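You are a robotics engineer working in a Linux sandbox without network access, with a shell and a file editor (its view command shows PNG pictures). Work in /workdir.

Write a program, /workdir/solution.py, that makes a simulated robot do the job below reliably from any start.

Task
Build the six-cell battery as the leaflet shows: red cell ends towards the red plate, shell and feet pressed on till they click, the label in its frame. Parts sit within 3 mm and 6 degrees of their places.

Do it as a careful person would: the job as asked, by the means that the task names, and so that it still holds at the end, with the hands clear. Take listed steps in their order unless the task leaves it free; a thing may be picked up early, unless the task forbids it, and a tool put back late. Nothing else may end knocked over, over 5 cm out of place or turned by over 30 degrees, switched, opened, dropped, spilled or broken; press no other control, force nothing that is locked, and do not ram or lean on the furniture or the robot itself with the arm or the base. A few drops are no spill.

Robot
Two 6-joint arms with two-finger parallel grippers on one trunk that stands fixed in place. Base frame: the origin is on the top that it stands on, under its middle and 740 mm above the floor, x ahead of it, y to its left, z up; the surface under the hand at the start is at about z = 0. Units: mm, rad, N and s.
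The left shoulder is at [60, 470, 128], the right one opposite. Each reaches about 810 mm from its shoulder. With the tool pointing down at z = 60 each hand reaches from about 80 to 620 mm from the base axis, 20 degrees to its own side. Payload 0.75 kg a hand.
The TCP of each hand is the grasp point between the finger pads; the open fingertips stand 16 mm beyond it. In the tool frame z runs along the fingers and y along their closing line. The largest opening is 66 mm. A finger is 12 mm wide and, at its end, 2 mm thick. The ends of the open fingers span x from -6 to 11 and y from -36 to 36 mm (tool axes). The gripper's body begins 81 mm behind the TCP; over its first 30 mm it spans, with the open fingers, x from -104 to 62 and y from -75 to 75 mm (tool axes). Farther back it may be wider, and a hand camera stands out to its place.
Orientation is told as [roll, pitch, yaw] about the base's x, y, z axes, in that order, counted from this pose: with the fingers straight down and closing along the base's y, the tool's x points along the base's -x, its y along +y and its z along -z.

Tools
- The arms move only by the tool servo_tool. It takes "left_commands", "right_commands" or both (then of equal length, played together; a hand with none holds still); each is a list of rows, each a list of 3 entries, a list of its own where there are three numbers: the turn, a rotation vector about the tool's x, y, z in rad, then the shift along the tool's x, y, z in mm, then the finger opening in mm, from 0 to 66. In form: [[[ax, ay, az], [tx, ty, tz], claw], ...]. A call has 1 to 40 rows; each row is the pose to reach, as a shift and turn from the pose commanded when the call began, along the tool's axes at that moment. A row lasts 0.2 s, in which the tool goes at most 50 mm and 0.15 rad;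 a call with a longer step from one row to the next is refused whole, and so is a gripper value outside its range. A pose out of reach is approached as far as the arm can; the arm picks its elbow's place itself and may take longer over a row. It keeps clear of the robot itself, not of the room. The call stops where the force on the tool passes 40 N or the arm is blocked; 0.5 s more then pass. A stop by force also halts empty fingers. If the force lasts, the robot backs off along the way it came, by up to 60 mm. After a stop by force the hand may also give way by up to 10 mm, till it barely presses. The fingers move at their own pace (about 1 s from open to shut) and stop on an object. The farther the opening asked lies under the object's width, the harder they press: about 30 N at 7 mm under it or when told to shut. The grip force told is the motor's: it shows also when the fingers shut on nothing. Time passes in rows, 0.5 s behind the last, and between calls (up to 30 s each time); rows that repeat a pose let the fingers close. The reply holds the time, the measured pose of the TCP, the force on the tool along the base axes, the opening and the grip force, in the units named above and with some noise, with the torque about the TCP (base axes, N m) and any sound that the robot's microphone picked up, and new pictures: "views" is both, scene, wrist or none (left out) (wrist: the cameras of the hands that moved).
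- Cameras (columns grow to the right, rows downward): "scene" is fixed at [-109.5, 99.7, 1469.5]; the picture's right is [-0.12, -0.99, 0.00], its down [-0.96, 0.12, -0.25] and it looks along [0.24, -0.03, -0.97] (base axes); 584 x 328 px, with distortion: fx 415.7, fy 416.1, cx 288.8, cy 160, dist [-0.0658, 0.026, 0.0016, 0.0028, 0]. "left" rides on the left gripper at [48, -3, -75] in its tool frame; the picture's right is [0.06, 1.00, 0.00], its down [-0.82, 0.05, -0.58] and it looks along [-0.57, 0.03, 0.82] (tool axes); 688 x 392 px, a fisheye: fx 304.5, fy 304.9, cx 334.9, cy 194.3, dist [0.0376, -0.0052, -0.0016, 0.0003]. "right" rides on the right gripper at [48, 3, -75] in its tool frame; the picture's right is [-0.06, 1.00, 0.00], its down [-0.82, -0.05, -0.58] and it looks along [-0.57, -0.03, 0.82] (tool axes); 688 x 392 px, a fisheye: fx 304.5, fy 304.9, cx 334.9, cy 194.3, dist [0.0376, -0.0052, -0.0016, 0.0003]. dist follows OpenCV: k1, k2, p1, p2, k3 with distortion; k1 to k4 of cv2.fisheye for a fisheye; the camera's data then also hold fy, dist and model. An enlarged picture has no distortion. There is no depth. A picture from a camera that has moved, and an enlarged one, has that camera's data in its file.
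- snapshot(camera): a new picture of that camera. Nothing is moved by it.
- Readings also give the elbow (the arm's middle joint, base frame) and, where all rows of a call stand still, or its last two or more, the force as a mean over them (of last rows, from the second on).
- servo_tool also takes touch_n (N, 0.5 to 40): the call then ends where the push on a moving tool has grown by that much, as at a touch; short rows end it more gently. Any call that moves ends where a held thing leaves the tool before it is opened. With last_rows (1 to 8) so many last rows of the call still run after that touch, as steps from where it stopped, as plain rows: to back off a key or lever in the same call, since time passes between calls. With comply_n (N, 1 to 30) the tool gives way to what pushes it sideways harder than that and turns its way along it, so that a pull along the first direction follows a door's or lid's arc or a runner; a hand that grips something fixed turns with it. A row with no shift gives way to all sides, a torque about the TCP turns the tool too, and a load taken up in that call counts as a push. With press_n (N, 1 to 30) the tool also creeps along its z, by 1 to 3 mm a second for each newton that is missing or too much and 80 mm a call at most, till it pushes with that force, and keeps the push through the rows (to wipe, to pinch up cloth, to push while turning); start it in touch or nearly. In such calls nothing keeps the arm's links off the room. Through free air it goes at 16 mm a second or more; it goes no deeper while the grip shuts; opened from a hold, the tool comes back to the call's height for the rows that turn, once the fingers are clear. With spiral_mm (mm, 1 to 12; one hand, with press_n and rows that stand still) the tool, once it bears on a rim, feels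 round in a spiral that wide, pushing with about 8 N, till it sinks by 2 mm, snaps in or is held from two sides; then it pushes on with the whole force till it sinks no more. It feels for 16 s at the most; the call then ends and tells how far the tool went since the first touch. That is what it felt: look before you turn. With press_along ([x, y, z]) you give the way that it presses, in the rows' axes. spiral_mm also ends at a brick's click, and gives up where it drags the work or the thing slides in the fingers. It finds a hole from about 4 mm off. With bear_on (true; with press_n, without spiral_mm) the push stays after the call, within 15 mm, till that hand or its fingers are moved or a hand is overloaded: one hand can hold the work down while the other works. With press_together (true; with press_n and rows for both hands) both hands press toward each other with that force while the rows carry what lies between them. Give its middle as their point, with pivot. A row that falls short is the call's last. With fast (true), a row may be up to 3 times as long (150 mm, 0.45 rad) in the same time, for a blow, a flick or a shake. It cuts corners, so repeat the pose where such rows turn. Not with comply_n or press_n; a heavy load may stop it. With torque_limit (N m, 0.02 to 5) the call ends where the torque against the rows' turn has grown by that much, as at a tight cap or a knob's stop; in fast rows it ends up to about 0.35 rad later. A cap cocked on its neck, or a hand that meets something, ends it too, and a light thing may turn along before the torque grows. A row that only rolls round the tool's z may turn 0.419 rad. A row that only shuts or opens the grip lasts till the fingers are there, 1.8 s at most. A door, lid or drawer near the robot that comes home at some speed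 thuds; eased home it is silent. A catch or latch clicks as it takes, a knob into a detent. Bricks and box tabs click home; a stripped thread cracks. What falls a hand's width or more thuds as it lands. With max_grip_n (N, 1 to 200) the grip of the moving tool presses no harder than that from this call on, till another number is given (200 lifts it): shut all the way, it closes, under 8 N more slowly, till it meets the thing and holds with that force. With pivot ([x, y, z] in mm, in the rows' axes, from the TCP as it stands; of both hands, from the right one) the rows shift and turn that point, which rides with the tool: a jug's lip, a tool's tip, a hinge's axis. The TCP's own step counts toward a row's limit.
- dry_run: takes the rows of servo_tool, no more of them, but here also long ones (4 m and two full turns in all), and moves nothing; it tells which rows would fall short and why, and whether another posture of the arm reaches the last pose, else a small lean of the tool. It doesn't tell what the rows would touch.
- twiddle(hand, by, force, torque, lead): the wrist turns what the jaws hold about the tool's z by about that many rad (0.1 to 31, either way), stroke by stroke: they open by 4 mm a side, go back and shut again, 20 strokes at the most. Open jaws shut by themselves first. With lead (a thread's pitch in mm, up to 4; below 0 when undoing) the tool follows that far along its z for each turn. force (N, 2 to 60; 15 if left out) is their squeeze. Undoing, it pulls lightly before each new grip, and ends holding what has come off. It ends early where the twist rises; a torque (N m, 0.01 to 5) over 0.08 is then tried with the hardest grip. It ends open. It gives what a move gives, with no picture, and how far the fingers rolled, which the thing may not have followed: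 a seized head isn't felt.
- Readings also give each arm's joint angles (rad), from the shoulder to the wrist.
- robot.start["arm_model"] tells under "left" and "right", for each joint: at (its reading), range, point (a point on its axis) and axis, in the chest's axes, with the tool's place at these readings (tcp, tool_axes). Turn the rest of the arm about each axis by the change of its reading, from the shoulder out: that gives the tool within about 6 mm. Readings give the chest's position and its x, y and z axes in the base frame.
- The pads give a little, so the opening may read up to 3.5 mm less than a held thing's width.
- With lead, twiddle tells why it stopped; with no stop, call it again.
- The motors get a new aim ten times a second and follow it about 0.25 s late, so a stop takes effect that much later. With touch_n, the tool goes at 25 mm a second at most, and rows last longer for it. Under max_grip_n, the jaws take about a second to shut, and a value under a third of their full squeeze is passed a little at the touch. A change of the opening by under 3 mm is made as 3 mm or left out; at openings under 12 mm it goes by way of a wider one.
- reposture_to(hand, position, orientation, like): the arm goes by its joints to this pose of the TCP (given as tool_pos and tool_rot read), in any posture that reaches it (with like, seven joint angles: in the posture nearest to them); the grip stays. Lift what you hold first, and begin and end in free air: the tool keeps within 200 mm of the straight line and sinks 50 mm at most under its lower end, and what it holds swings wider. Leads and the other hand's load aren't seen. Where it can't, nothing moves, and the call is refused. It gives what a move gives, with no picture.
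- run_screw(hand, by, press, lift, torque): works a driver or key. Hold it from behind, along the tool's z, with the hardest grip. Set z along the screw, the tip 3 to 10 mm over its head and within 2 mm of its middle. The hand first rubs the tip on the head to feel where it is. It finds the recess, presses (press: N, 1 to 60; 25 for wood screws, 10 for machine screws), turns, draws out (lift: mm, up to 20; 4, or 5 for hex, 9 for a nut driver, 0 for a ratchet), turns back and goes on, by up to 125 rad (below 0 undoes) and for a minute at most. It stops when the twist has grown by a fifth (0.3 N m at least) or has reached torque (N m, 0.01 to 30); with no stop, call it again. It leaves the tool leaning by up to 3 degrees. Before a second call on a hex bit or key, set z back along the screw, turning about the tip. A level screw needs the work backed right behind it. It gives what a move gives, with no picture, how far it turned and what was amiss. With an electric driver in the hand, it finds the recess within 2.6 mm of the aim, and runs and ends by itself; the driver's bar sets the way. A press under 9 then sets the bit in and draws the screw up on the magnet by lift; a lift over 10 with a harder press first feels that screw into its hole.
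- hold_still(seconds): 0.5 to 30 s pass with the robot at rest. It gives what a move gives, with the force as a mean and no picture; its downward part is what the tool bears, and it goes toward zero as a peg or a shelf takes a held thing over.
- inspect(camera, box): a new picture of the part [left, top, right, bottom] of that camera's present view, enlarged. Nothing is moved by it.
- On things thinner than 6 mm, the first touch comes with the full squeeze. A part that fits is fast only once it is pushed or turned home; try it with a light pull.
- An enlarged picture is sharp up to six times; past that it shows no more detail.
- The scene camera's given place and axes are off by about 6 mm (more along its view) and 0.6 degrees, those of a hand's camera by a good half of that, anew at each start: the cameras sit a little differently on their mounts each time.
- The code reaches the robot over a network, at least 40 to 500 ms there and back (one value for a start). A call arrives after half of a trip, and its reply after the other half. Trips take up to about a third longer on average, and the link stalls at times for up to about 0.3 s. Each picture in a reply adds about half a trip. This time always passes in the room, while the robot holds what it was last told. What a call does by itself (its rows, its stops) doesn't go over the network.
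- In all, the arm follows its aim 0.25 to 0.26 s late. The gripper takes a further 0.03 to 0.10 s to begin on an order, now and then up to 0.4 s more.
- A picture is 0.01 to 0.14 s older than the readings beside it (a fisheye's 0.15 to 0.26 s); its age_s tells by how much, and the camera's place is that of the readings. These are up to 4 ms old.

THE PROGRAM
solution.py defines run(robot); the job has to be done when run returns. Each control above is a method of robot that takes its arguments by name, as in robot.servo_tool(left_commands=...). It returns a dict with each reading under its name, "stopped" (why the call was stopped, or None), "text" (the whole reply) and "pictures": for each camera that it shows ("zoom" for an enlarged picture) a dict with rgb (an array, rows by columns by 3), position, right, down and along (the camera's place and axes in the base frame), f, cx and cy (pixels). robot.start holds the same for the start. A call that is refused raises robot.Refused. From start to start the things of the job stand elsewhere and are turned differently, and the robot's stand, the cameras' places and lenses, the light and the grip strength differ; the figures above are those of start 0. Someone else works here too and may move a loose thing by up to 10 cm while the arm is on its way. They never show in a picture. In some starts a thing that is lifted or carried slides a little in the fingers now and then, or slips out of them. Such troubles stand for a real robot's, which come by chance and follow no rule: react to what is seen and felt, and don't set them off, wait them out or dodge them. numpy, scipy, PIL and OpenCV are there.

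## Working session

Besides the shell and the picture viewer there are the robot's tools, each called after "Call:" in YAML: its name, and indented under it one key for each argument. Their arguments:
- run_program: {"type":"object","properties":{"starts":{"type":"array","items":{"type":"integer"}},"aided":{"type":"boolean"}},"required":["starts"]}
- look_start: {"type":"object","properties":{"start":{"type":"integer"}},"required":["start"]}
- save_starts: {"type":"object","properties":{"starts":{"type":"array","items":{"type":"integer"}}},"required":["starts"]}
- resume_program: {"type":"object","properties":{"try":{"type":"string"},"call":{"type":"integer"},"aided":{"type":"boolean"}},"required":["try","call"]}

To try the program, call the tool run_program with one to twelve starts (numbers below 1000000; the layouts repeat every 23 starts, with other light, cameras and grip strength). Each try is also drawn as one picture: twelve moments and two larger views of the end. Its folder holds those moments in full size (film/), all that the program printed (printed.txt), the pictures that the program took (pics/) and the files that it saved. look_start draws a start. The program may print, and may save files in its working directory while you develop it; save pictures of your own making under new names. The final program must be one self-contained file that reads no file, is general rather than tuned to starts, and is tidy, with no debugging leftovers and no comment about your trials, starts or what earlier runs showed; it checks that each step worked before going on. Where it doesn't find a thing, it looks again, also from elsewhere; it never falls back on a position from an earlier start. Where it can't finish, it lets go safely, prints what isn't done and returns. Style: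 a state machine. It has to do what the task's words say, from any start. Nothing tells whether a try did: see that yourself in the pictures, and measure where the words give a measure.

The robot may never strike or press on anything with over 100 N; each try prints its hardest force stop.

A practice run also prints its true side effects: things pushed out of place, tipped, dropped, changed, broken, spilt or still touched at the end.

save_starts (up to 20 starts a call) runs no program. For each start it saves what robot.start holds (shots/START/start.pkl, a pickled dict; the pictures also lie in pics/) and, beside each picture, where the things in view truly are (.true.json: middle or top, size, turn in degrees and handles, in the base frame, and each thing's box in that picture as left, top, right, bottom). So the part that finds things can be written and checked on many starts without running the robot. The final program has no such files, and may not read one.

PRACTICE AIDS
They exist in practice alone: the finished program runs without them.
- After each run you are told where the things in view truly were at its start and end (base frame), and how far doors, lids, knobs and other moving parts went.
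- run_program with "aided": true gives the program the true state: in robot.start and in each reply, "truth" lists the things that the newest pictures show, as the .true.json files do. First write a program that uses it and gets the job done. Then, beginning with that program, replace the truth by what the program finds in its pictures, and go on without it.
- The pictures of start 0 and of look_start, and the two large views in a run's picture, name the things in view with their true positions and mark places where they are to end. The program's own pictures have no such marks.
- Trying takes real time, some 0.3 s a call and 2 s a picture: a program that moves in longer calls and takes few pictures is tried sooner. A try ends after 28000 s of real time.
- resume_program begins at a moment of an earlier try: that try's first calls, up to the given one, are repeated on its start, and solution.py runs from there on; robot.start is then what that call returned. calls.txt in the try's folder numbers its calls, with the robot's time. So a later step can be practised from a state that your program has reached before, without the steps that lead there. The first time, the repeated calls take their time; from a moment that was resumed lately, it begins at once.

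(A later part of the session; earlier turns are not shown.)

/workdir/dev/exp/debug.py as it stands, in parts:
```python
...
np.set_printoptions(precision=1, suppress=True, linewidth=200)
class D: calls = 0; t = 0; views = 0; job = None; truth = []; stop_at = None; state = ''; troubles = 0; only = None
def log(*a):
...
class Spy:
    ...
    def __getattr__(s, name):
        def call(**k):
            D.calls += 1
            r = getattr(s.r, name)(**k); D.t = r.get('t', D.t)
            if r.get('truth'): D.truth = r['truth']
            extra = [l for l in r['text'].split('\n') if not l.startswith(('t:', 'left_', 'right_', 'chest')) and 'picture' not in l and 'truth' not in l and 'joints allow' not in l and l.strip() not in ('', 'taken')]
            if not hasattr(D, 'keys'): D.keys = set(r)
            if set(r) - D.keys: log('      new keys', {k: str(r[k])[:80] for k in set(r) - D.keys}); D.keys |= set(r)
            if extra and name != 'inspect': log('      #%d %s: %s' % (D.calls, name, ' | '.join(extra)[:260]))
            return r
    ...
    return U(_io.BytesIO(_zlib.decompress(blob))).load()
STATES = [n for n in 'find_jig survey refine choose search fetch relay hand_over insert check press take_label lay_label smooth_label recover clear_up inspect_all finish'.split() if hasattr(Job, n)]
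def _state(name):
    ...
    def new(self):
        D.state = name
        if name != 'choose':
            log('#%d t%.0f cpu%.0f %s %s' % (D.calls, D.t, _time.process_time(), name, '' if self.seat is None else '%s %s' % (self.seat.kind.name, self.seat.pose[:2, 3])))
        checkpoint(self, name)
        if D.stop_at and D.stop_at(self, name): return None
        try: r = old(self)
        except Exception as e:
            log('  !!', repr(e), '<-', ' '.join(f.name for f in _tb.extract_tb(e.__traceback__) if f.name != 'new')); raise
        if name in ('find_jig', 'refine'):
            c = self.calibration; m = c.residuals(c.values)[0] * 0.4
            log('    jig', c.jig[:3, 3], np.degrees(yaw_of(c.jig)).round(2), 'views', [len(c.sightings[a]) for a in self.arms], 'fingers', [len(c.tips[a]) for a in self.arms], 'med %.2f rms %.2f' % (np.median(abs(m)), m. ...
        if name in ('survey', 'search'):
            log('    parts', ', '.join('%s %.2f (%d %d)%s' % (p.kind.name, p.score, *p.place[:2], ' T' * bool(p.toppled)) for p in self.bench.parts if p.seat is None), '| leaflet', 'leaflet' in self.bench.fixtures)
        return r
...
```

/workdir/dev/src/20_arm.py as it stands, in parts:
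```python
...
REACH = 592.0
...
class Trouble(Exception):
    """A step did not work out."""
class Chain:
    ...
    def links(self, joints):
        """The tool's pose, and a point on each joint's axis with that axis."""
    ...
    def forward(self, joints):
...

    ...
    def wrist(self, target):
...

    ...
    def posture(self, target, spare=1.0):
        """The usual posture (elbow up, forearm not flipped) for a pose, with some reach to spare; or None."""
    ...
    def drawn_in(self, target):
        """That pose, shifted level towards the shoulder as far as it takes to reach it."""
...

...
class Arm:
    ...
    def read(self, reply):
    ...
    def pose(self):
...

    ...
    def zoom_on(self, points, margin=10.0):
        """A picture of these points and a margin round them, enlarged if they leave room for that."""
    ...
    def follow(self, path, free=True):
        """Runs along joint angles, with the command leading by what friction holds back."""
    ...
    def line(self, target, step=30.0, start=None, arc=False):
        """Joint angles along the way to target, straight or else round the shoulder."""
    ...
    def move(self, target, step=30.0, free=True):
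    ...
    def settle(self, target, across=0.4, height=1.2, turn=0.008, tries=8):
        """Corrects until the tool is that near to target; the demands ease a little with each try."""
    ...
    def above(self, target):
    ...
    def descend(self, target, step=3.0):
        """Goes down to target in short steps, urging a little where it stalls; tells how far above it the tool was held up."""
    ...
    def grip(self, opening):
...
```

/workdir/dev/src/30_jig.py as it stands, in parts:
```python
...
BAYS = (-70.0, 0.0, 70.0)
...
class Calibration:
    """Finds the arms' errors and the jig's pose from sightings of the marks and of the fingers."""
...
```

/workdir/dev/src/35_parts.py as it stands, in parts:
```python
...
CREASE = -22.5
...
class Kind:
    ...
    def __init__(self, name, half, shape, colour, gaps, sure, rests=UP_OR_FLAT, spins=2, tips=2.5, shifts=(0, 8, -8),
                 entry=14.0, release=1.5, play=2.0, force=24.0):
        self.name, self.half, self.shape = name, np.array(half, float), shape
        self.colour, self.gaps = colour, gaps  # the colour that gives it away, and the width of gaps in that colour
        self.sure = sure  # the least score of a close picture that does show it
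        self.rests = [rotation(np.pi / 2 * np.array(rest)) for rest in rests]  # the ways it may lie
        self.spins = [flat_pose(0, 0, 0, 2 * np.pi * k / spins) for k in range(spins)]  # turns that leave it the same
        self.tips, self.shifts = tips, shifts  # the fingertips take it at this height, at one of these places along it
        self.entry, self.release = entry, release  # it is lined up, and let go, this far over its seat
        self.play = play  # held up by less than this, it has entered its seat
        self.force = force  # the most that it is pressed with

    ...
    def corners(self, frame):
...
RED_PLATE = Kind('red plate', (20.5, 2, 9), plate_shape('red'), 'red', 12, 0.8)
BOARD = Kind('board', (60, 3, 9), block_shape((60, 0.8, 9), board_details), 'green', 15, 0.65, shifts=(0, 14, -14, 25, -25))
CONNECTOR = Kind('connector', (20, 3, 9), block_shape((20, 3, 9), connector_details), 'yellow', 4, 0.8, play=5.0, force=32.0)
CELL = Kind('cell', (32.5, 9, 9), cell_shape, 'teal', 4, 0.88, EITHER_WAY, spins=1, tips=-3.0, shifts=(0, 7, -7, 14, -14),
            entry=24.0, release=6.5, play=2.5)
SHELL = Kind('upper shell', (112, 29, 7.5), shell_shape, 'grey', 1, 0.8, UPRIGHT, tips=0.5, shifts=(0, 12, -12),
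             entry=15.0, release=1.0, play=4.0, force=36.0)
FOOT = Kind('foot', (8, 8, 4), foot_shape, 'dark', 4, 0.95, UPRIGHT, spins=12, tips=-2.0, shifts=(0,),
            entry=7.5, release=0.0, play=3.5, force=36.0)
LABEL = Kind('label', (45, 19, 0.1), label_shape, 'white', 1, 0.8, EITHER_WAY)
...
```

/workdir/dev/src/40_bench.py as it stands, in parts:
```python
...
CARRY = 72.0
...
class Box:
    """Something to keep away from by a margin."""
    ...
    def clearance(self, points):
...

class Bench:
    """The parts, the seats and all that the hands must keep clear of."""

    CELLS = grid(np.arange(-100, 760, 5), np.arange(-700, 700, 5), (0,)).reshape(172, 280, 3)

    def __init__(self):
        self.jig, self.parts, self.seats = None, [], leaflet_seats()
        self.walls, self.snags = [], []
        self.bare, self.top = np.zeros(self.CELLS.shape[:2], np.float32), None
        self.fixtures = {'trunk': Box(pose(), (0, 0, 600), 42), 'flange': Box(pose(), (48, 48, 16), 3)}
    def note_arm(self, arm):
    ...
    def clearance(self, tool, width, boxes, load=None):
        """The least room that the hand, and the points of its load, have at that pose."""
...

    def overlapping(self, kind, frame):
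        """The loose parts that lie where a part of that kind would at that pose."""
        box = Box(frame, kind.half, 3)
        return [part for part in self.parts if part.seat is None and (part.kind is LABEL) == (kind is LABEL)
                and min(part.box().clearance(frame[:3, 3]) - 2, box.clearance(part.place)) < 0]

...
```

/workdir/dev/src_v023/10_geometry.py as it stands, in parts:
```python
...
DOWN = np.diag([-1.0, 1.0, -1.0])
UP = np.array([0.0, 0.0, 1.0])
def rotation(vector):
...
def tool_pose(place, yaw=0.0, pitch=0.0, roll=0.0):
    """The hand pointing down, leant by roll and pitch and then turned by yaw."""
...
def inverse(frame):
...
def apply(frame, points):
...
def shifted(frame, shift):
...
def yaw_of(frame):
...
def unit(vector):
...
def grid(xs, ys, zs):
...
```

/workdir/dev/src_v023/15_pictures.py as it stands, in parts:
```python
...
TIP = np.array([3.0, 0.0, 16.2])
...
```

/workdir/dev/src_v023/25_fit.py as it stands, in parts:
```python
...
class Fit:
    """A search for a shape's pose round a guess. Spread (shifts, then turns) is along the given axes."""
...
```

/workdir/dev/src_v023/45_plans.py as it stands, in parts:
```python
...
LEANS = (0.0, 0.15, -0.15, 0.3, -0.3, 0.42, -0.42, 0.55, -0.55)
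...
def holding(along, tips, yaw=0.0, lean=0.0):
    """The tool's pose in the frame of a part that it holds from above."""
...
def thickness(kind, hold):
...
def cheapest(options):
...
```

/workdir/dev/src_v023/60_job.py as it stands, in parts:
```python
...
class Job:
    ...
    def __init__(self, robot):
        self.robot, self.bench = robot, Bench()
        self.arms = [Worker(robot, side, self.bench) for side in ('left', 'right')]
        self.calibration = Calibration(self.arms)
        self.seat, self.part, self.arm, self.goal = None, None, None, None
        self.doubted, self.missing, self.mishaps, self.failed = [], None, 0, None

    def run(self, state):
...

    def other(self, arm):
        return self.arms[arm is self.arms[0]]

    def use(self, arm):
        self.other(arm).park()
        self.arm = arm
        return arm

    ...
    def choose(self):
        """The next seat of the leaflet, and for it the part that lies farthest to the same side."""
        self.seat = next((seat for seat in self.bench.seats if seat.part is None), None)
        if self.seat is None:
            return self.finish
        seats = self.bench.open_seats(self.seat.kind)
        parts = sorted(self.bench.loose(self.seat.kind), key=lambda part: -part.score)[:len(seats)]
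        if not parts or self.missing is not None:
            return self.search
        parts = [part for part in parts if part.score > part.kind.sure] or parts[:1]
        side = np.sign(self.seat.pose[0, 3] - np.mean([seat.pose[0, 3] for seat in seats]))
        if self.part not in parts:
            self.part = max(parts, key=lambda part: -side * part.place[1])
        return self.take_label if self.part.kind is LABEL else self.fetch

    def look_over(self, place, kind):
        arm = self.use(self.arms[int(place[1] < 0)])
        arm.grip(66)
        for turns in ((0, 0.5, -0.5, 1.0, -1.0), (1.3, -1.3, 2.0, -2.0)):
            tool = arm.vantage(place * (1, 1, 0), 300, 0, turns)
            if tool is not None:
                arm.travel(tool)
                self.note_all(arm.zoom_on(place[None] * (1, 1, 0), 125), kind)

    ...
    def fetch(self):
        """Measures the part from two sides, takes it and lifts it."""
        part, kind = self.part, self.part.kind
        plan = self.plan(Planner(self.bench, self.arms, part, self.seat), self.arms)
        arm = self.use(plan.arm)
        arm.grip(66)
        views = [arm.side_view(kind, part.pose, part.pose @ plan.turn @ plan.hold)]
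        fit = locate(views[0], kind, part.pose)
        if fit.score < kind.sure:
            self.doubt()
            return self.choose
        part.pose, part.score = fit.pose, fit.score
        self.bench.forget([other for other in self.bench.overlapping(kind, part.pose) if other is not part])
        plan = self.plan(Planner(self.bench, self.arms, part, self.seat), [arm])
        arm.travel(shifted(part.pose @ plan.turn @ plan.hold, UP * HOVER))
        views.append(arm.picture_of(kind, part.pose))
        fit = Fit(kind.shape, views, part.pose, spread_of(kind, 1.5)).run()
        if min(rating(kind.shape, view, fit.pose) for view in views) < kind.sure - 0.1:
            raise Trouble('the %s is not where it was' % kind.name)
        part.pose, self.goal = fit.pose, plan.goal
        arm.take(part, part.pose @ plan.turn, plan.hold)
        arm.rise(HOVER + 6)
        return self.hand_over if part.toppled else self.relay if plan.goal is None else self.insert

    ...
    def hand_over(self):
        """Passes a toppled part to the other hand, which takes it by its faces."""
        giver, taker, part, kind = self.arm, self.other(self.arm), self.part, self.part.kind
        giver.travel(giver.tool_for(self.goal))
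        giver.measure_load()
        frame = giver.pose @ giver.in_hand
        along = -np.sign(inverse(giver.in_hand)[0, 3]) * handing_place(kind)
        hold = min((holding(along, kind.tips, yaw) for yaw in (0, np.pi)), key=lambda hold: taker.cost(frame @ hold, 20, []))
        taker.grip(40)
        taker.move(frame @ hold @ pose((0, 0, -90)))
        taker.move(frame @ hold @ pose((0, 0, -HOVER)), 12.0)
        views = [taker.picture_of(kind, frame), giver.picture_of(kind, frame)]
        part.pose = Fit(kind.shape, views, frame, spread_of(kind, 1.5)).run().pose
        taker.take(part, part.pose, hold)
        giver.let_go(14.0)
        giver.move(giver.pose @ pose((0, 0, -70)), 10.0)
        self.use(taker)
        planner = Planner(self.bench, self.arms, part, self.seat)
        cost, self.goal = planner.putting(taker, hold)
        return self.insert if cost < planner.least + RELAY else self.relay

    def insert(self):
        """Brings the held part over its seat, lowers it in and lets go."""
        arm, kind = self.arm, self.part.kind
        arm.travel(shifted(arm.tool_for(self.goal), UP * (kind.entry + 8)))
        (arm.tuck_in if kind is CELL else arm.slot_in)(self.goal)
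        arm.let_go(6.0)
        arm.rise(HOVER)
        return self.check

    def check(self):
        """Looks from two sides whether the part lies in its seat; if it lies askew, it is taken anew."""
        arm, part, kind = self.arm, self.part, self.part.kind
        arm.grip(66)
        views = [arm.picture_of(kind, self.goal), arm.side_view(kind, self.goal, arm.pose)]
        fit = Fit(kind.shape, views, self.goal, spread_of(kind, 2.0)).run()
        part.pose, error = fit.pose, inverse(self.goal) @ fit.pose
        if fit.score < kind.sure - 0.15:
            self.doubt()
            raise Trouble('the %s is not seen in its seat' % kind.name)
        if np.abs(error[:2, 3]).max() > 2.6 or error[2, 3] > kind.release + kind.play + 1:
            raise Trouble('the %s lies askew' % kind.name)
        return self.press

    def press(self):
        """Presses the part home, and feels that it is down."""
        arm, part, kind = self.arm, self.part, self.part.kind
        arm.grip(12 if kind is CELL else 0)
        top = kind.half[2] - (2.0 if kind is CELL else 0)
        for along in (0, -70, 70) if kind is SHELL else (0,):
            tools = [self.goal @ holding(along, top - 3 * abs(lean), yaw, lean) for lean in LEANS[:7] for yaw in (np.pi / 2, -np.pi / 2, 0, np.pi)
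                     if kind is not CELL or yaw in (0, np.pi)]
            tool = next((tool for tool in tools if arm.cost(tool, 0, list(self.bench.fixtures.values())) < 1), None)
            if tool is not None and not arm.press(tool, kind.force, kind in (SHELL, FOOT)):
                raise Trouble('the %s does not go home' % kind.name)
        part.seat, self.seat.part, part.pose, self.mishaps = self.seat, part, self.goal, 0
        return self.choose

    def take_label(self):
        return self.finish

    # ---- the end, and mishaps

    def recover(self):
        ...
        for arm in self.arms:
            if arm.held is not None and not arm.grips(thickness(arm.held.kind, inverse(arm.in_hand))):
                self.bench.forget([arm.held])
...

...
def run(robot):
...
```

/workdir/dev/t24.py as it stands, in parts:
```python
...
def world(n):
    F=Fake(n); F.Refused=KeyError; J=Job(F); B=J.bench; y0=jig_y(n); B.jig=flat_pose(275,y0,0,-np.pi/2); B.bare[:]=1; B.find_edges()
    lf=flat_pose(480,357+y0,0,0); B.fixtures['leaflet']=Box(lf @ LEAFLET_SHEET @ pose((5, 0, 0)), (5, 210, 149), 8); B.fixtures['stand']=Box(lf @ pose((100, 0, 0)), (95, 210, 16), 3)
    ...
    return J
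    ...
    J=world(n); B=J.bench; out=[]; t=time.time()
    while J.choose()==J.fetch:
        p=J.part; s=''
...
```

```bash
cd /workdir; cat > dev/src/50_skills.py <<'E'
# --------------------------------------------------------------------------- what an arm can do

HOVER = 24.0
ELBOW = 42.0


def squared(frame):
    """A held part's pose in the tool's frame as the pads leave it: midway between them and parallel to them."""
    k = np.abs(frame[1, :3]).argmax()
    across = frame[:3, k] * np.sign(frame[1, k])
    return pose(frame[:3, 3] * (1, 0, 1), rotation(np.cross(across, (0, 1, 0))) @ frame[:3, :3])


def sighting(point, distance, yaw, pitch=0.0, roll=0.0, slant=0.36):
    """The tool's pose from which its camera sees that point at that distance; at the usual slant, between the fingers."""
    return tool_pose(point, yaw, pitch, roll) @ pose(-np.array([48, 0, -75]) - distance * unit((-slant, 0, 0.93)))


class Worker(Arm):
    """An arm that knows the bench: it keeps clear of things, looks at parts, takes them and sets them down."""

    def __init__(self, robot, side, bench):
        super().__init__(robot, side)
        self.bench, self.parking = bench, tool_pose((280, self.sign * 400, 230))
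        self.fellow = None
        bench.note_arm(self)

    # ---- getting about

    def load(self):
        if self.held is not None:
            return apply(self.in_hand, grid(np.linspace(-1, 1, 9), (-1, 1), (-1, 1)) * self.held.kind.half)

    def elbow_room(self, joints):
        return min([wall.clearance(self.chain.links(joints)[1][2]) - ELBOW for wall in self.bench.walls], default=np.inf)

    def room(self, path):
        """The least room that the arm and its load have in these postures."""
        boxes, width = self.bench.boxes([self.held]) + hand_boxes(self.fellow.pose), max(self.width, self.claw)
        return min(min(self.bench.clearance(self.chain.forward(joints), width, boxes, self.load()), self.elbow_room(joints))
                   for joints in path)

    def can_go(self, tool, room=10.0):
        joints = self.chain.posture(tool)
        return joints is not None and self.room([joints]) > room and self.route(tool) is not None

    def raised(self, tool, height):
        return self.chain.drawn_in(shifted(tool, UP * max(height - tool[2, 3], 0)))

    def routes(self, target):
        """Ways to target, the lowest and shortest first, as their room to spare and their joint angles."""
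        for height in np.unique(np.maximum((CARRY, 100, 135, 180, 240), min(self.pose[2, 3], target[2, 3]))):
            first, last = self.raised(self.pose, height), self.raised(target, height)
            hubs = [pose((270, self.sign * 200, height), end[:3, :3]) for end in (first, last)]
            for stops, arc in (([last], False), ([last], True), ([hubs[0], last], False), ([hubs[1], last], False)):
                try:
                    rise, across = self.line(first, 12.0), []
                    for stop in stops:
                        across += self.line(stop, start=(rise + across)[-1], arc=arc)
                    fall = self.line(target, 12.0, across[-1])
                except Trouble:
                    continue
                yield self.room(rise[-1:] + across), rise + rise[-1:] * (len(rise) > 1) + across + across[-1:] * (len(fall) > 1) + fall

    def route(self, target):
        """The first roomy way up, across and down to target, else the roomiest; or None."""
        best = (-2.0, None)
        for route in self.routes(target):
            best = max(best, route, key=lambda option: option[0])
            if best[0] > 9:
                break
        return best[1]

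    def travel(self, target):
        path = self.route(target)
        if path is None:
            raise Trouble('the %s arm has no clear way' % self.side)
        self.follow(path)

    def rise(self, height):
        self.move(self.raised(self.pose, self.pose[2, 3] + height), 5.0, free=False)

    def back_off(self, distance, step=10.0):
        self.move(self.pose @ pose((0, 0, -distance)), step, free=False)

    def park(self):
        if np.linalg.norm((self.pose - self.parking)[:3, 3]) > 30:
            self.travel(self.parking)

    def cost(self, tool, opening, boxes):
        """How awkward it is to come down to that pose and work there."""
        joints = self.chain.posture(tool)
        if joints is None or self.chain.posture(shifted(tool, UP * 32), 0.3) is None or self.elbow_room(joints) < 3:
            return np.inf
        room, stretch = self.bench.clearance(tool, opening, boxes), np.linalg.norm(self.chain.wrist(tool)) - REACH
        return max(3 - room, 0) + 2 * max(-room, 0) + 0.2 * abs(joints[5]) + max(stretch + 35, 0) / 8

    # ---- looking

    def picture_of(self, kind, frame, margin=10.0):
        return self.zoom_on(kind.corners(frame), margin)

    def vantage(self, point, distance, yaw, turns, pitch=0.0, slant=0.36):
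        """The first pose, of those turned from yaw by these angles, from which to look at a point; or None."""
        for extra, lean in ((0, 0.0), (0, 0.25), (0, -0.25), (45, 0.0), (45, 0.3), (45, -0.3)):
            for turn in turns:
                tool = sighting(point, distance + extra, yaw + turn, pitch + lean, slant=slant)
                if self.can_go(tool):
                    return tool

    def side_view(self, kind, frame, tool):
        """A picture of a part from beside the pose in which the tool is to work on it."""
        yaw = yaw_of(tool @ pose(axes=DOWN))
        vantage = self.vantage(frame[:3, 3], max(110 + kind.half[0], 140), yaw, (0.8, -0.8, 0.45, -0.45, 1.4, -1.4, 0))
        self.travel(self.raised(tool, 100) if vantage is None else vantage)
        return self.picture_of(kind, frame, 25.0)

    def measure_load(self):
        """Finds how the part lies in the fingers."""
        kind = self.held.kind
        view = self.picture_of(kind, self.pose @ self.in_hand).in_hand()
        fit = Fit(kind.shape, [view], self.in_hand, (2, 0.25, 1.2, 0.003, 1.5 / max(kind.half[0], 20), 0.004), np.eye(3)).run()
        if fit.score < kind.sure - 0.25:
            raise Trouble('the %s is not seen in the hand' % kind.name)
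        self.in_hand = fit.pose

    # ---- handling

    def grips(self, kind, hold):
        return thickness(kind, hold) - kind.squash < self.width < thickness(kind, hold) + 2

    def take(self, part, frame, hold):
        """Comes down from just above a part and closes on it; if it gets no proper hold, once more a little lower."""
        kind, tool = part.kind, frame @ hold
        opening = max(thickness(kind, hold) + 9, 14)
        self.grip(opening)
        self.settle(tool @ pose((0, 0, -16)), across=1.0, height=2.5, turn=0.02)
        self.move(tool @ pose((0, 0, -3)), 4.0)
        for deeper in (0.0, 2.0):
            self.settle(tool @ pose((0, 0, deeper)), across=0.8, height=0.7, turn=0.015, tries=4)
            if np.linalg.norm((self.pose - tool)[:3, 3]) > 3.5:
                self.bench.note_snags(apply(self.pose, TIP + grid((0,), (-opening / 2, opening / 2), (0,))))
                raise Trouble('the fingers do not get round the %s' % kind.name)
            in_hand = squared(inverse(self.pose) @ frame)
            self.grip(0)
            if self.grips(kind, hold):
                self.held, self.in_hand, self.bench.snags = part, in_hand, []
                return
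            missed = self.width < thickness(kind, hold) / 3
            self.grip(opening)
            if missed:
                break
        raise Trouble('the fingers missed the %s' % kind.name)

    def tool_for(self, frame):
        return frame @ inverse(self.in_hand)

    def let_go(self, by):
        self.held.pose, self.held = self.pose @ self.in_hand, None
        self.grip(max(self.width + by, 13))

    def set_down(self, frame):
        """Stands the held part on the bench."""
        self.travel(shifted(self.tool_for(frame), UP * HOVER))
        self.measure_load()
        tool = self.tool_for(frame)
        self.settle(shifted(tool, UP * 8), across=1.5, height=2.0)
        self.descend(shifted(tool, UP * -0.8), 2.0)
        self.let_go(14.0)
        self.rise(HOVER)

    def slot_in(self, goal):
        """Lowers the held part into its seat, trying a little to each side until it goes in."""
        kind = self.held.kind
        for offset in ((0, 0), (0, 0), (0, 0.9), (0, -0.9), (1.2, 0), (-1.2, 0)):
            self.measure_load()
            tool = self.tool_for(goal @ pose((*offset, 0)))
            self.settle(shifted(tool, UP * kind.entry))
            if self.descend(shifted(tool, UP * kind.release)) < kind.play:
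                return
            self.move(shifted(tool, UP * (kind.entry + 3)), 3.0, free=False)
        raise Trouble('the %s does not go into its seat' % kind.name)

    def tuck_in(self, goal):
        """Lowers a cell with one end first, slides that end against its plate and lets the other end down."""
        def tool(way, along, height, tilt):
            return self.tool_for(goal @ pose((way * along, 0, height), rotation((0, way * tilt, 0))))
        first = min((1, -1), key=lambda way: np.linalg.norm(self.chain.wrist(tool(way, 0, 20, 0.13))))
        for way, shove in ((first, 2.0), (first, 3.5), (-first, 2.5)):
            self.measure_load()
            self.settle(tool(way, -1.5, CELL.entry, 0.13), across=0.7)
            if self.descend(tool(way, -1.5, 15.5, 0.13)) < CELL.play:
                self.move(tool(way, shove, 15.5, 0.13), 1.2, free=False)
                self.move(tool(way, shove - 0.8, 11.5, 0.0), 1.2, free=False)
                if self.descend(tool(way, shove - 1.4, CELL.release, 0.0)) < CELL.play:
                    return
            self.move(tool(way, 0, CELL.entry + 3, 0.0), 3.0, free=False)
        raise Trouble('the cell does not go between its plates')

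    def press(self, tool, force, done):
        """Presses with the fingertips, ever harder, until done(height over tool); gives that height."""
        self.travel(shifted(tool, UP * 12))
        self.settle(shifted(tool, UP * 10), across=0.8, height=2.0, turn=0.02)
        height = self.descend(tool)
        try:
            for push in np.arange(8, force + 1, 4):
                if done(height) or self.force[2] > 37:
                    break
                self.push(tool, push)
                height = self.above(tool)
        except Trouble as stop:
            print('The press ended early:', stop)
        self.move(shifted(tool, UP * 14), 4.0, free=False)
        return height
E
python3 - <<'E'
def sub(path, pairs):
    s=open(path).read()
    for a,b in pairs:
        assert s.count(a)==1,(path,a,s.count(a))
        s=s.replace(a,b)
    open(path,'w').write(s)
sub('/workdir/dev/src/35_parts.py',[
("entry=14.0, release=1.5, play=2.0, force=24.0):","squash=2.5, entry=14.0, release=1.5, play=2.0, force=24.0):"),
("        self.entry, self.release = entry","        self.squash = squash  # held properly, it reads at most this much thinner than it is\n        self.entry, self.release = entry"),
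("'green', 15, 0.65, shifts=(0, 14, -14, 25, -25))","'green', 15, 0.65,\n             shifts=(0, 14, -14, 25, -25), squash=5.0)"),
("            entry=24.0, release=6.5","            squash=2.0, entry=24.0, release=6.5"),
("             entry=15.0, release=1.0","             squash=4.0, entry=15.0, release=1.0"),
("            entry=7.5, release=0.0","            squash=5.5, entry=7.5, release=0.0"),
])
sub('/workdir/dev/src/40_bench.py',[
("""class Bench:
""","""def hand_boxes(tool):
    \"\"\"The fingers, the rail, the cameras and the wrist of a hand.\"\"\"
    return [Box(tool @ pose(middle), half, 5) for middle, half in (((0, 0, -30), (20, 30, 46)), ((-6, 0, -90), (34, 78, 15)),
                                                                   ((-29, 0, -110), (91, 25, 38)), ((0, 0, -190), (35, 35, 45)))]


class Bench:
"""),
("""    def overlapping(self""","""    def note_snags(self, places):
        \"\"\"Places where something unseen held up the fingertips.\"\"\"
        self.snags += [Box(pose(place), (0, 0, 0), 3) for place in places]

    def overlapping(self"""),
])
E
cat > dev/src/55_label.py <<'E'
# --------------------------------------------------------------------------- handling the label
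# The label's x runs from the end that overhangs the dispenser to the free end.

PINCH = 12.0  # how far the fingers reach over the label's end
TAKING, LAYING = 0.5, 0.7  # how steeply the fingers point down while taking it and while laying it
FLAP = LABEL.half[0] - CREASE


def pinching(pitch, flip):
    """The tool's pose in the frame of the label whose end it pinches."""
    along, across = np.array([np.cos(pitch), 0, -np.sin(pitch)]), flip * np.array([np.sin(pitch), 0, np.cos(pitch)])
    return pose((PINCH - LABEL.half[0], 0, 0), np.c_[np.cross(across, along), across, along]) @ pose(-TIP)


def laying(goal, slope):
    """The pose of the label's pinched end while its flap rises from the free end, in its place, at that slope."""
    crease = (LABEL.half[0] - FLAP * np.cos(slope), 0, FLAP * np.sin(slope) + 0.5)
    return goal @ pose(crease, rotation((0, LAYING, 0))) @ pose((-CREASE, 0, 0))
E
python3 - <<'E'
def sub(path, pairs):
    s=open(path).read()
    for a,b in pairs:
        assert s.count(a)==1,(path,a,s.count(a))
        s=s.replace(a,b)
    open(path,'w').write(s)
p='/workdir/dev/src/60_job.py'
sub(p,[
("""        self.calibration = Calibration(self.arms)
""","""        self.arms[0].fellow, self.arms[1].fellow = self.arms[::-1]
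        self.calibration = Calibration(self.arms)
"""),
("""    def other(self, arm):
        return self.arms[arm is self.arms[0]]

""",""),
("self.other(arm).park()","arm.fellow.park()"),
("self.other(self.arm)","self.arm.fellow"),
("""        return self.take_label if self.part.kind is LABEL else self.fetch
""","""        if self.part.kind is SHELL and not self.reviewed:
            return self.review
        return self.take_label if self.part.kind is LABEL else self.fetch
"""),
("self.doubted, self.missing, self.mishaps, self.failed = [], None, 0, None","self.doubted, self.missing, self.mishaps, self.failed, self.reviewed = [], None, 0, None, False"),
("tool = arm.vantage(place * (1, 1, 0), 300, 0, turns)","tool = arm.vantage(place * (1, 1, 0), 300, 0, turns, slant=0.15)"),
("for view in views) < kind.sure - 0.1:","for view in views) < kind.sure - 0.22:"),
("giver.move(giver.pose @ pose((0, 0, -70)), 10.0)","giver.back_off(70)"),
("""        arm, kind = self.arm, self.part.kind
        arm.travel(""","""        arm, kind = self.arm, self.part.kind
        arm.sounds = ''
        arm.travel("""),
("""        if np.abs(error[:2, 3]).max() > 2.6 or error[2, 3] > kind.release + kind.play + 1:""",
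 """        tilt = abs(error[2, 0]) * kind.half[0]
        if np.abs(error[:2, 3]).max() > 2.6 or error[2, 3] + tilt > kind.release + kind.play + 3:"""),
])
s=open(p).read()
a=s.index('    def press(self):'); b=s.index('    # ---- the end, and mishaps')
s=s[:a]+'''    def press_on(self, frame, force, done):
        """Presses on that spot with the tips of the fingers."""
        yaws = (0, np.pi) if self.part.kind is CELL else (np.pi / 2, -np.pi / 2, 0, np.pi)
        tools = [frame @ holding(0, -3 * abs(lean), yaw, lean) for lean in LEANS[:7] for yaw in yaws]
        cost, tool = cheapest((self.arm.cost(tool, 0, list(self.bench.fixtures.values())) + rank / 2, tool) for rank, tool in enumerate(tools))
        if cost == np.inf:
            raise Trouble('the %s cannot be pressed' % self.part.kind.name)
        return self.arm.press(tool, force, done)

    def press(self):
        """Presses the part home: the shell and the feet until they click, the others until they are down."""
        arm, part, kind = self.arm, self.part, self.part.kind
        arm.grip(12 if kind is CELL else 0)
        top = self.goal @ pose(UP * (kind.half[2] - (2.0 if kind is CELL else 0)))
        if kind in (SHELL, FOOT):
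            for along in (0, -65, 65) if kind is SHELL else (0, 0):
                if 'snap' not in arm.sounds:
                    self.press_on(top @ pose((along, 0, -1)), kind.force, lambda height: 'snap' in arm.sounds)
            if 'snap' not in arm.sounds:
                raise Trouble('the %s does not click' % kind.name)
        elif self.press_on(top, kind.force, lambda height: height < 0.7) > 2.0:
            raise Trouble('the %s does not go home' % kind.name)
        return self.accept

    def accept(self):
        self.part.seat, self.seat.part, self.part.pose, self.mishaps = self.seat, self.part, self.goal, 0
        return self.choose

    def review(self):
        """Looks over the inside once more before it is closed."""
        for bay in BAYS:
            middle = apply(self.bench.jig, (bay, 0, 25))
            arm = self.use(min(self.arms, key=lambda arm: np.linalg.norm(arm.chain.shoulder - self.bench.jig[:3, 3])))
            arm.grip(66)
            tool = arm.vantage(middle, 190, 0, (0, 0.3, -0.3), slant=0.05)
            arm.travel(tool)
            arm.zoom_on(middle[None], 60)
        self.reviewed = True
        return self.choose

    # ---- the label

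    def take_label(self):
        return None

'''+s[b:]
s=s.replace("not arm.grips(thickness(arm.held.kind, inverse(arm.in_hand)))","not arm.grips(arm.held.kind, inverse(arm.in_hand))")
open(p,'w').write(s)
p='/workdir/dev/exp/debug.py'
s=open(p).read()
s=s.replace("""            if not hasattr(D, 'keys'): D.keys = set(r)
            if set(r) - D.keys: log('      new keys', {k: str(r[k])[:80] for k in set(r) - D.keys}); D.keys |= set(r)
""","""            extra = [l for l in extra if not l.startswith(('stops so far', 'hardest press')) or l not in D.said]; D.said.update(extra)
""").replace("troubles = 0;","troubles = 0; said = set();").replace("recover clear_up inspect_all finish","release_label recover review accept finish").replace("if name != 'choose':","if name not in ('choose', 'accept'):")
open(p,'w').write(s)
E
dev/build.sh d; cd dev; sed -i 's/while J.choose()==J.fetch:/J.reviewed=True\n    while J.choose()==J.fetch:/; s/B.bare\[:\]=1;/B.bare[:]=(np.abs(B.CELLS[...,1]-y0)<650)\&(B.CELLS[...,0]<700);/' t24.py; (OMP_NUM_THREADS=1 python3 t24.py $(seq 0 2 22) > /tmp/a.txt & OMP_NUM_THREADS=1 python3 t24.py $(seq 1 2 21) > /tmp/b.txt; wait); sort -n /tmp/a.txt /tmp/b.txt | sed -E 's/ [a-z]{3}:[lr]( |$)/ /g; s/ [a-z]{3}:[lr]( |$)/ /g'
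```

```text
2015 solution.py
0 -100 whi:lr red:lr cel:r[seat room -3] cel:r[seat room -3] cel:l[seat room -3] foo:r 5s
1 -100 whi:lr red:lr cel:r[seat room -3] cel:r(7 l0.0 r0.2 room4)[seat room -3] cel:l[seat room -3] foo:r 5s
2 0 red:lr cel:l[seat room -3] cel:l[seat room -3] cel:l[seat room -3] foo:r 5s
3 0 red:lr cel:r[seat room -3] cel:l(6 l0.0 r0.2 room5) cel:l[seat room -3] cel:l(31 l0.0 r0.0 room-9) cel:l(5 l0.4 r0.0 room7)[seat room -3] foo:r 7s
4 0 red:lr cel:r[seat room -3] cel:l[seat room -3] cel:l[seat room -3] foo:r 5s
5 -100 whi:lr red:lr cel:r[seat room -3] cel:l(5 l0.3 r0.0 room5)[seat room -3] cel:l[seat room -3] 5s
6 -50 whi:l(7 l0.4 r0.0 room19) red:lr boa:rH cel:r[seat room -3] cel:r[seat room -3] cel:l[seat room -3] foo:r 5s
7 0 red:lr boa:rH cel:r[seat room -3] cel:l[seat room -3] cel:l[seat room -3] foo:r 5s
8 -50 whi:l(7 l0.4 r0.0 room19) red:lr cel:l(5 l0.4 r0.0 room3)[seat room -3] cel:l[seat room -3] cel:l(5 l0.0 r0.2 room3) cel:l[seat room -3] foo:r(6 l0.4 r0.0 room4) 6s
9 -100 whi:lr red:lr con:r(18 l0.4 r0.0 room1)r cel:r[seat room -3] cel:r[seat room -3] cel:l[seat room -3] foo:r 7s
10 0 red:lr cel:r[seat room -3] cel:l[seat room -3] cel:l[seat room -3] foo:r 5s
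11 100 red:l cel:l[seat room -3] cel:l[seat room -3] cel:l[seat room -3] foo:rl 5s
12 0 red:lr cel:l(5 l0.1 r0.2 room4)[seat room -3] cel:l[seat room -3] cel:l[seat room -3] 5s
13 100 red:l boa:r(5 l0.4 r0.0 room19) cel:r[seat room -3] cel:l[seat room -3] cel:l[seat room -3] foo:r 4s
14 -100 whi:lr red:lr cel:r[seat room -3] cel:r[seat room -3] cel:l[seat room -3] foo:r 5s
15 0 red:lr cel:r[seat room -3] cel:l[seat room -3] cel:l[seat room -3] foo:r 4s
16 100 red:l boa:r(5 l0.4 r0.0 room17) cel:l[seat room -3] cel:l[seat room -3] cel:l[seat room -3] foo:rl 4s
17 0 red:lr cel:r[seat room -3] cel:l[seat room -3] cel:l[seat room -3] foo:r 4s
18 -100 whi:lr red:lr cel:r[seat room -3] cel:r[seat room -3] cel:l[seat room -3] foo:r 4s
19 -100 whi:lr red:lr cel:r[seat room -3] cel:r[seat room -3] cel:l[seat room -3] foo:r 5s
20 100 red:l boa:r(5 l0.4 r0.0 room13) cel:l[seat room -3] cel:l[seat room -3] cel:l[seat room -3] foo:l(7 l0.4 r0.0 room10) 4s
21 -100 whi:lr red:lr cel:r[seat room -3] cel:l(35 l0.3 r0.4 room-8)[seat room -3] cel:l[seat room -3] foo:r 7s
22 -50 whi:l(7 l0.4 r0.0 room19) red:lr cel:r[seat room -3] cel:r[seat room -3] cel:l(5 l0.0 r0.4 room1)[seat room -3] foo:r 6s
```

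```bash
cd /workdir && ls dev dev/src dev/exp runs | head -150 && wc -l dev/src/* solution.py
```

```text
dev:
base0.py
build.sh
cam0.py
dv.py
exp
kin0.py
layouts.pkl
lib.py
mont.py
obs10.pkl
src
src_v023
sv.py
t1.py
t10.py
t11.py
t12.py
t13.py
t14.py
t15.py
t16.py
t17.py
t18.py
t19.py
t2.py
t20.py
t21.py
t22.py
t23.py
t24.py
t25.py
t3.py
t30.py
t31.py
t32.py
t33.py
t34.py
t35.py
t36.py
t37.py
t38.py
t39.py
t4.py
t40.py
t41.py
t5.py
t6.py
t7.py
t8.py
t9.py

dev/exp:
common.py
debug.py
e1.py
e2.py
e3.py
e4.py
e5.py
e6.py
e7.py
e8.py

dev/src:
10_geometry.py
15_pictures.py
20_arm.py
25_fit.py
30_jig.py
35_parts.py
40_bench.py
45_plans.py
50_skills.py
55_label.py
60_job.py

runs:
002_start5
004_start5
005_start5
006_start10
007_start0
007_start11
008_start0
009_start0
010_start5
011_start5
012_start0
012_start1
012_start2
012_start3
013_start0
013_start1
013_start10
013_start11
013_start12
013_start13
013_start17
013_start20
013_start21
013_start6
013_start7
013_start8
014_start0
015_start0
015_start1
015_start2
016_start0
017_start11
018_start11
018_start13
019_start11
020_start11
021_start11
022_start11
023_start0
023_start11
023_start6
023_start9
   100 dev/src/10_geometry.py
   164 dev/src/15_pictures.py
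   288 dev/src/20_arm.py
   164 dev/src/25_fit.py
   145 dev/src/30_jig.py
   194 dev/src/35_parts.py
   173 dev/src/40_bench.py
   107 dev/src/45_plans.py
   214 dev/src/50_skills.py
    18 dev/src/55_label.py
   316 dev/src/60_job.py
  2015 solution.py
  3898 total
```

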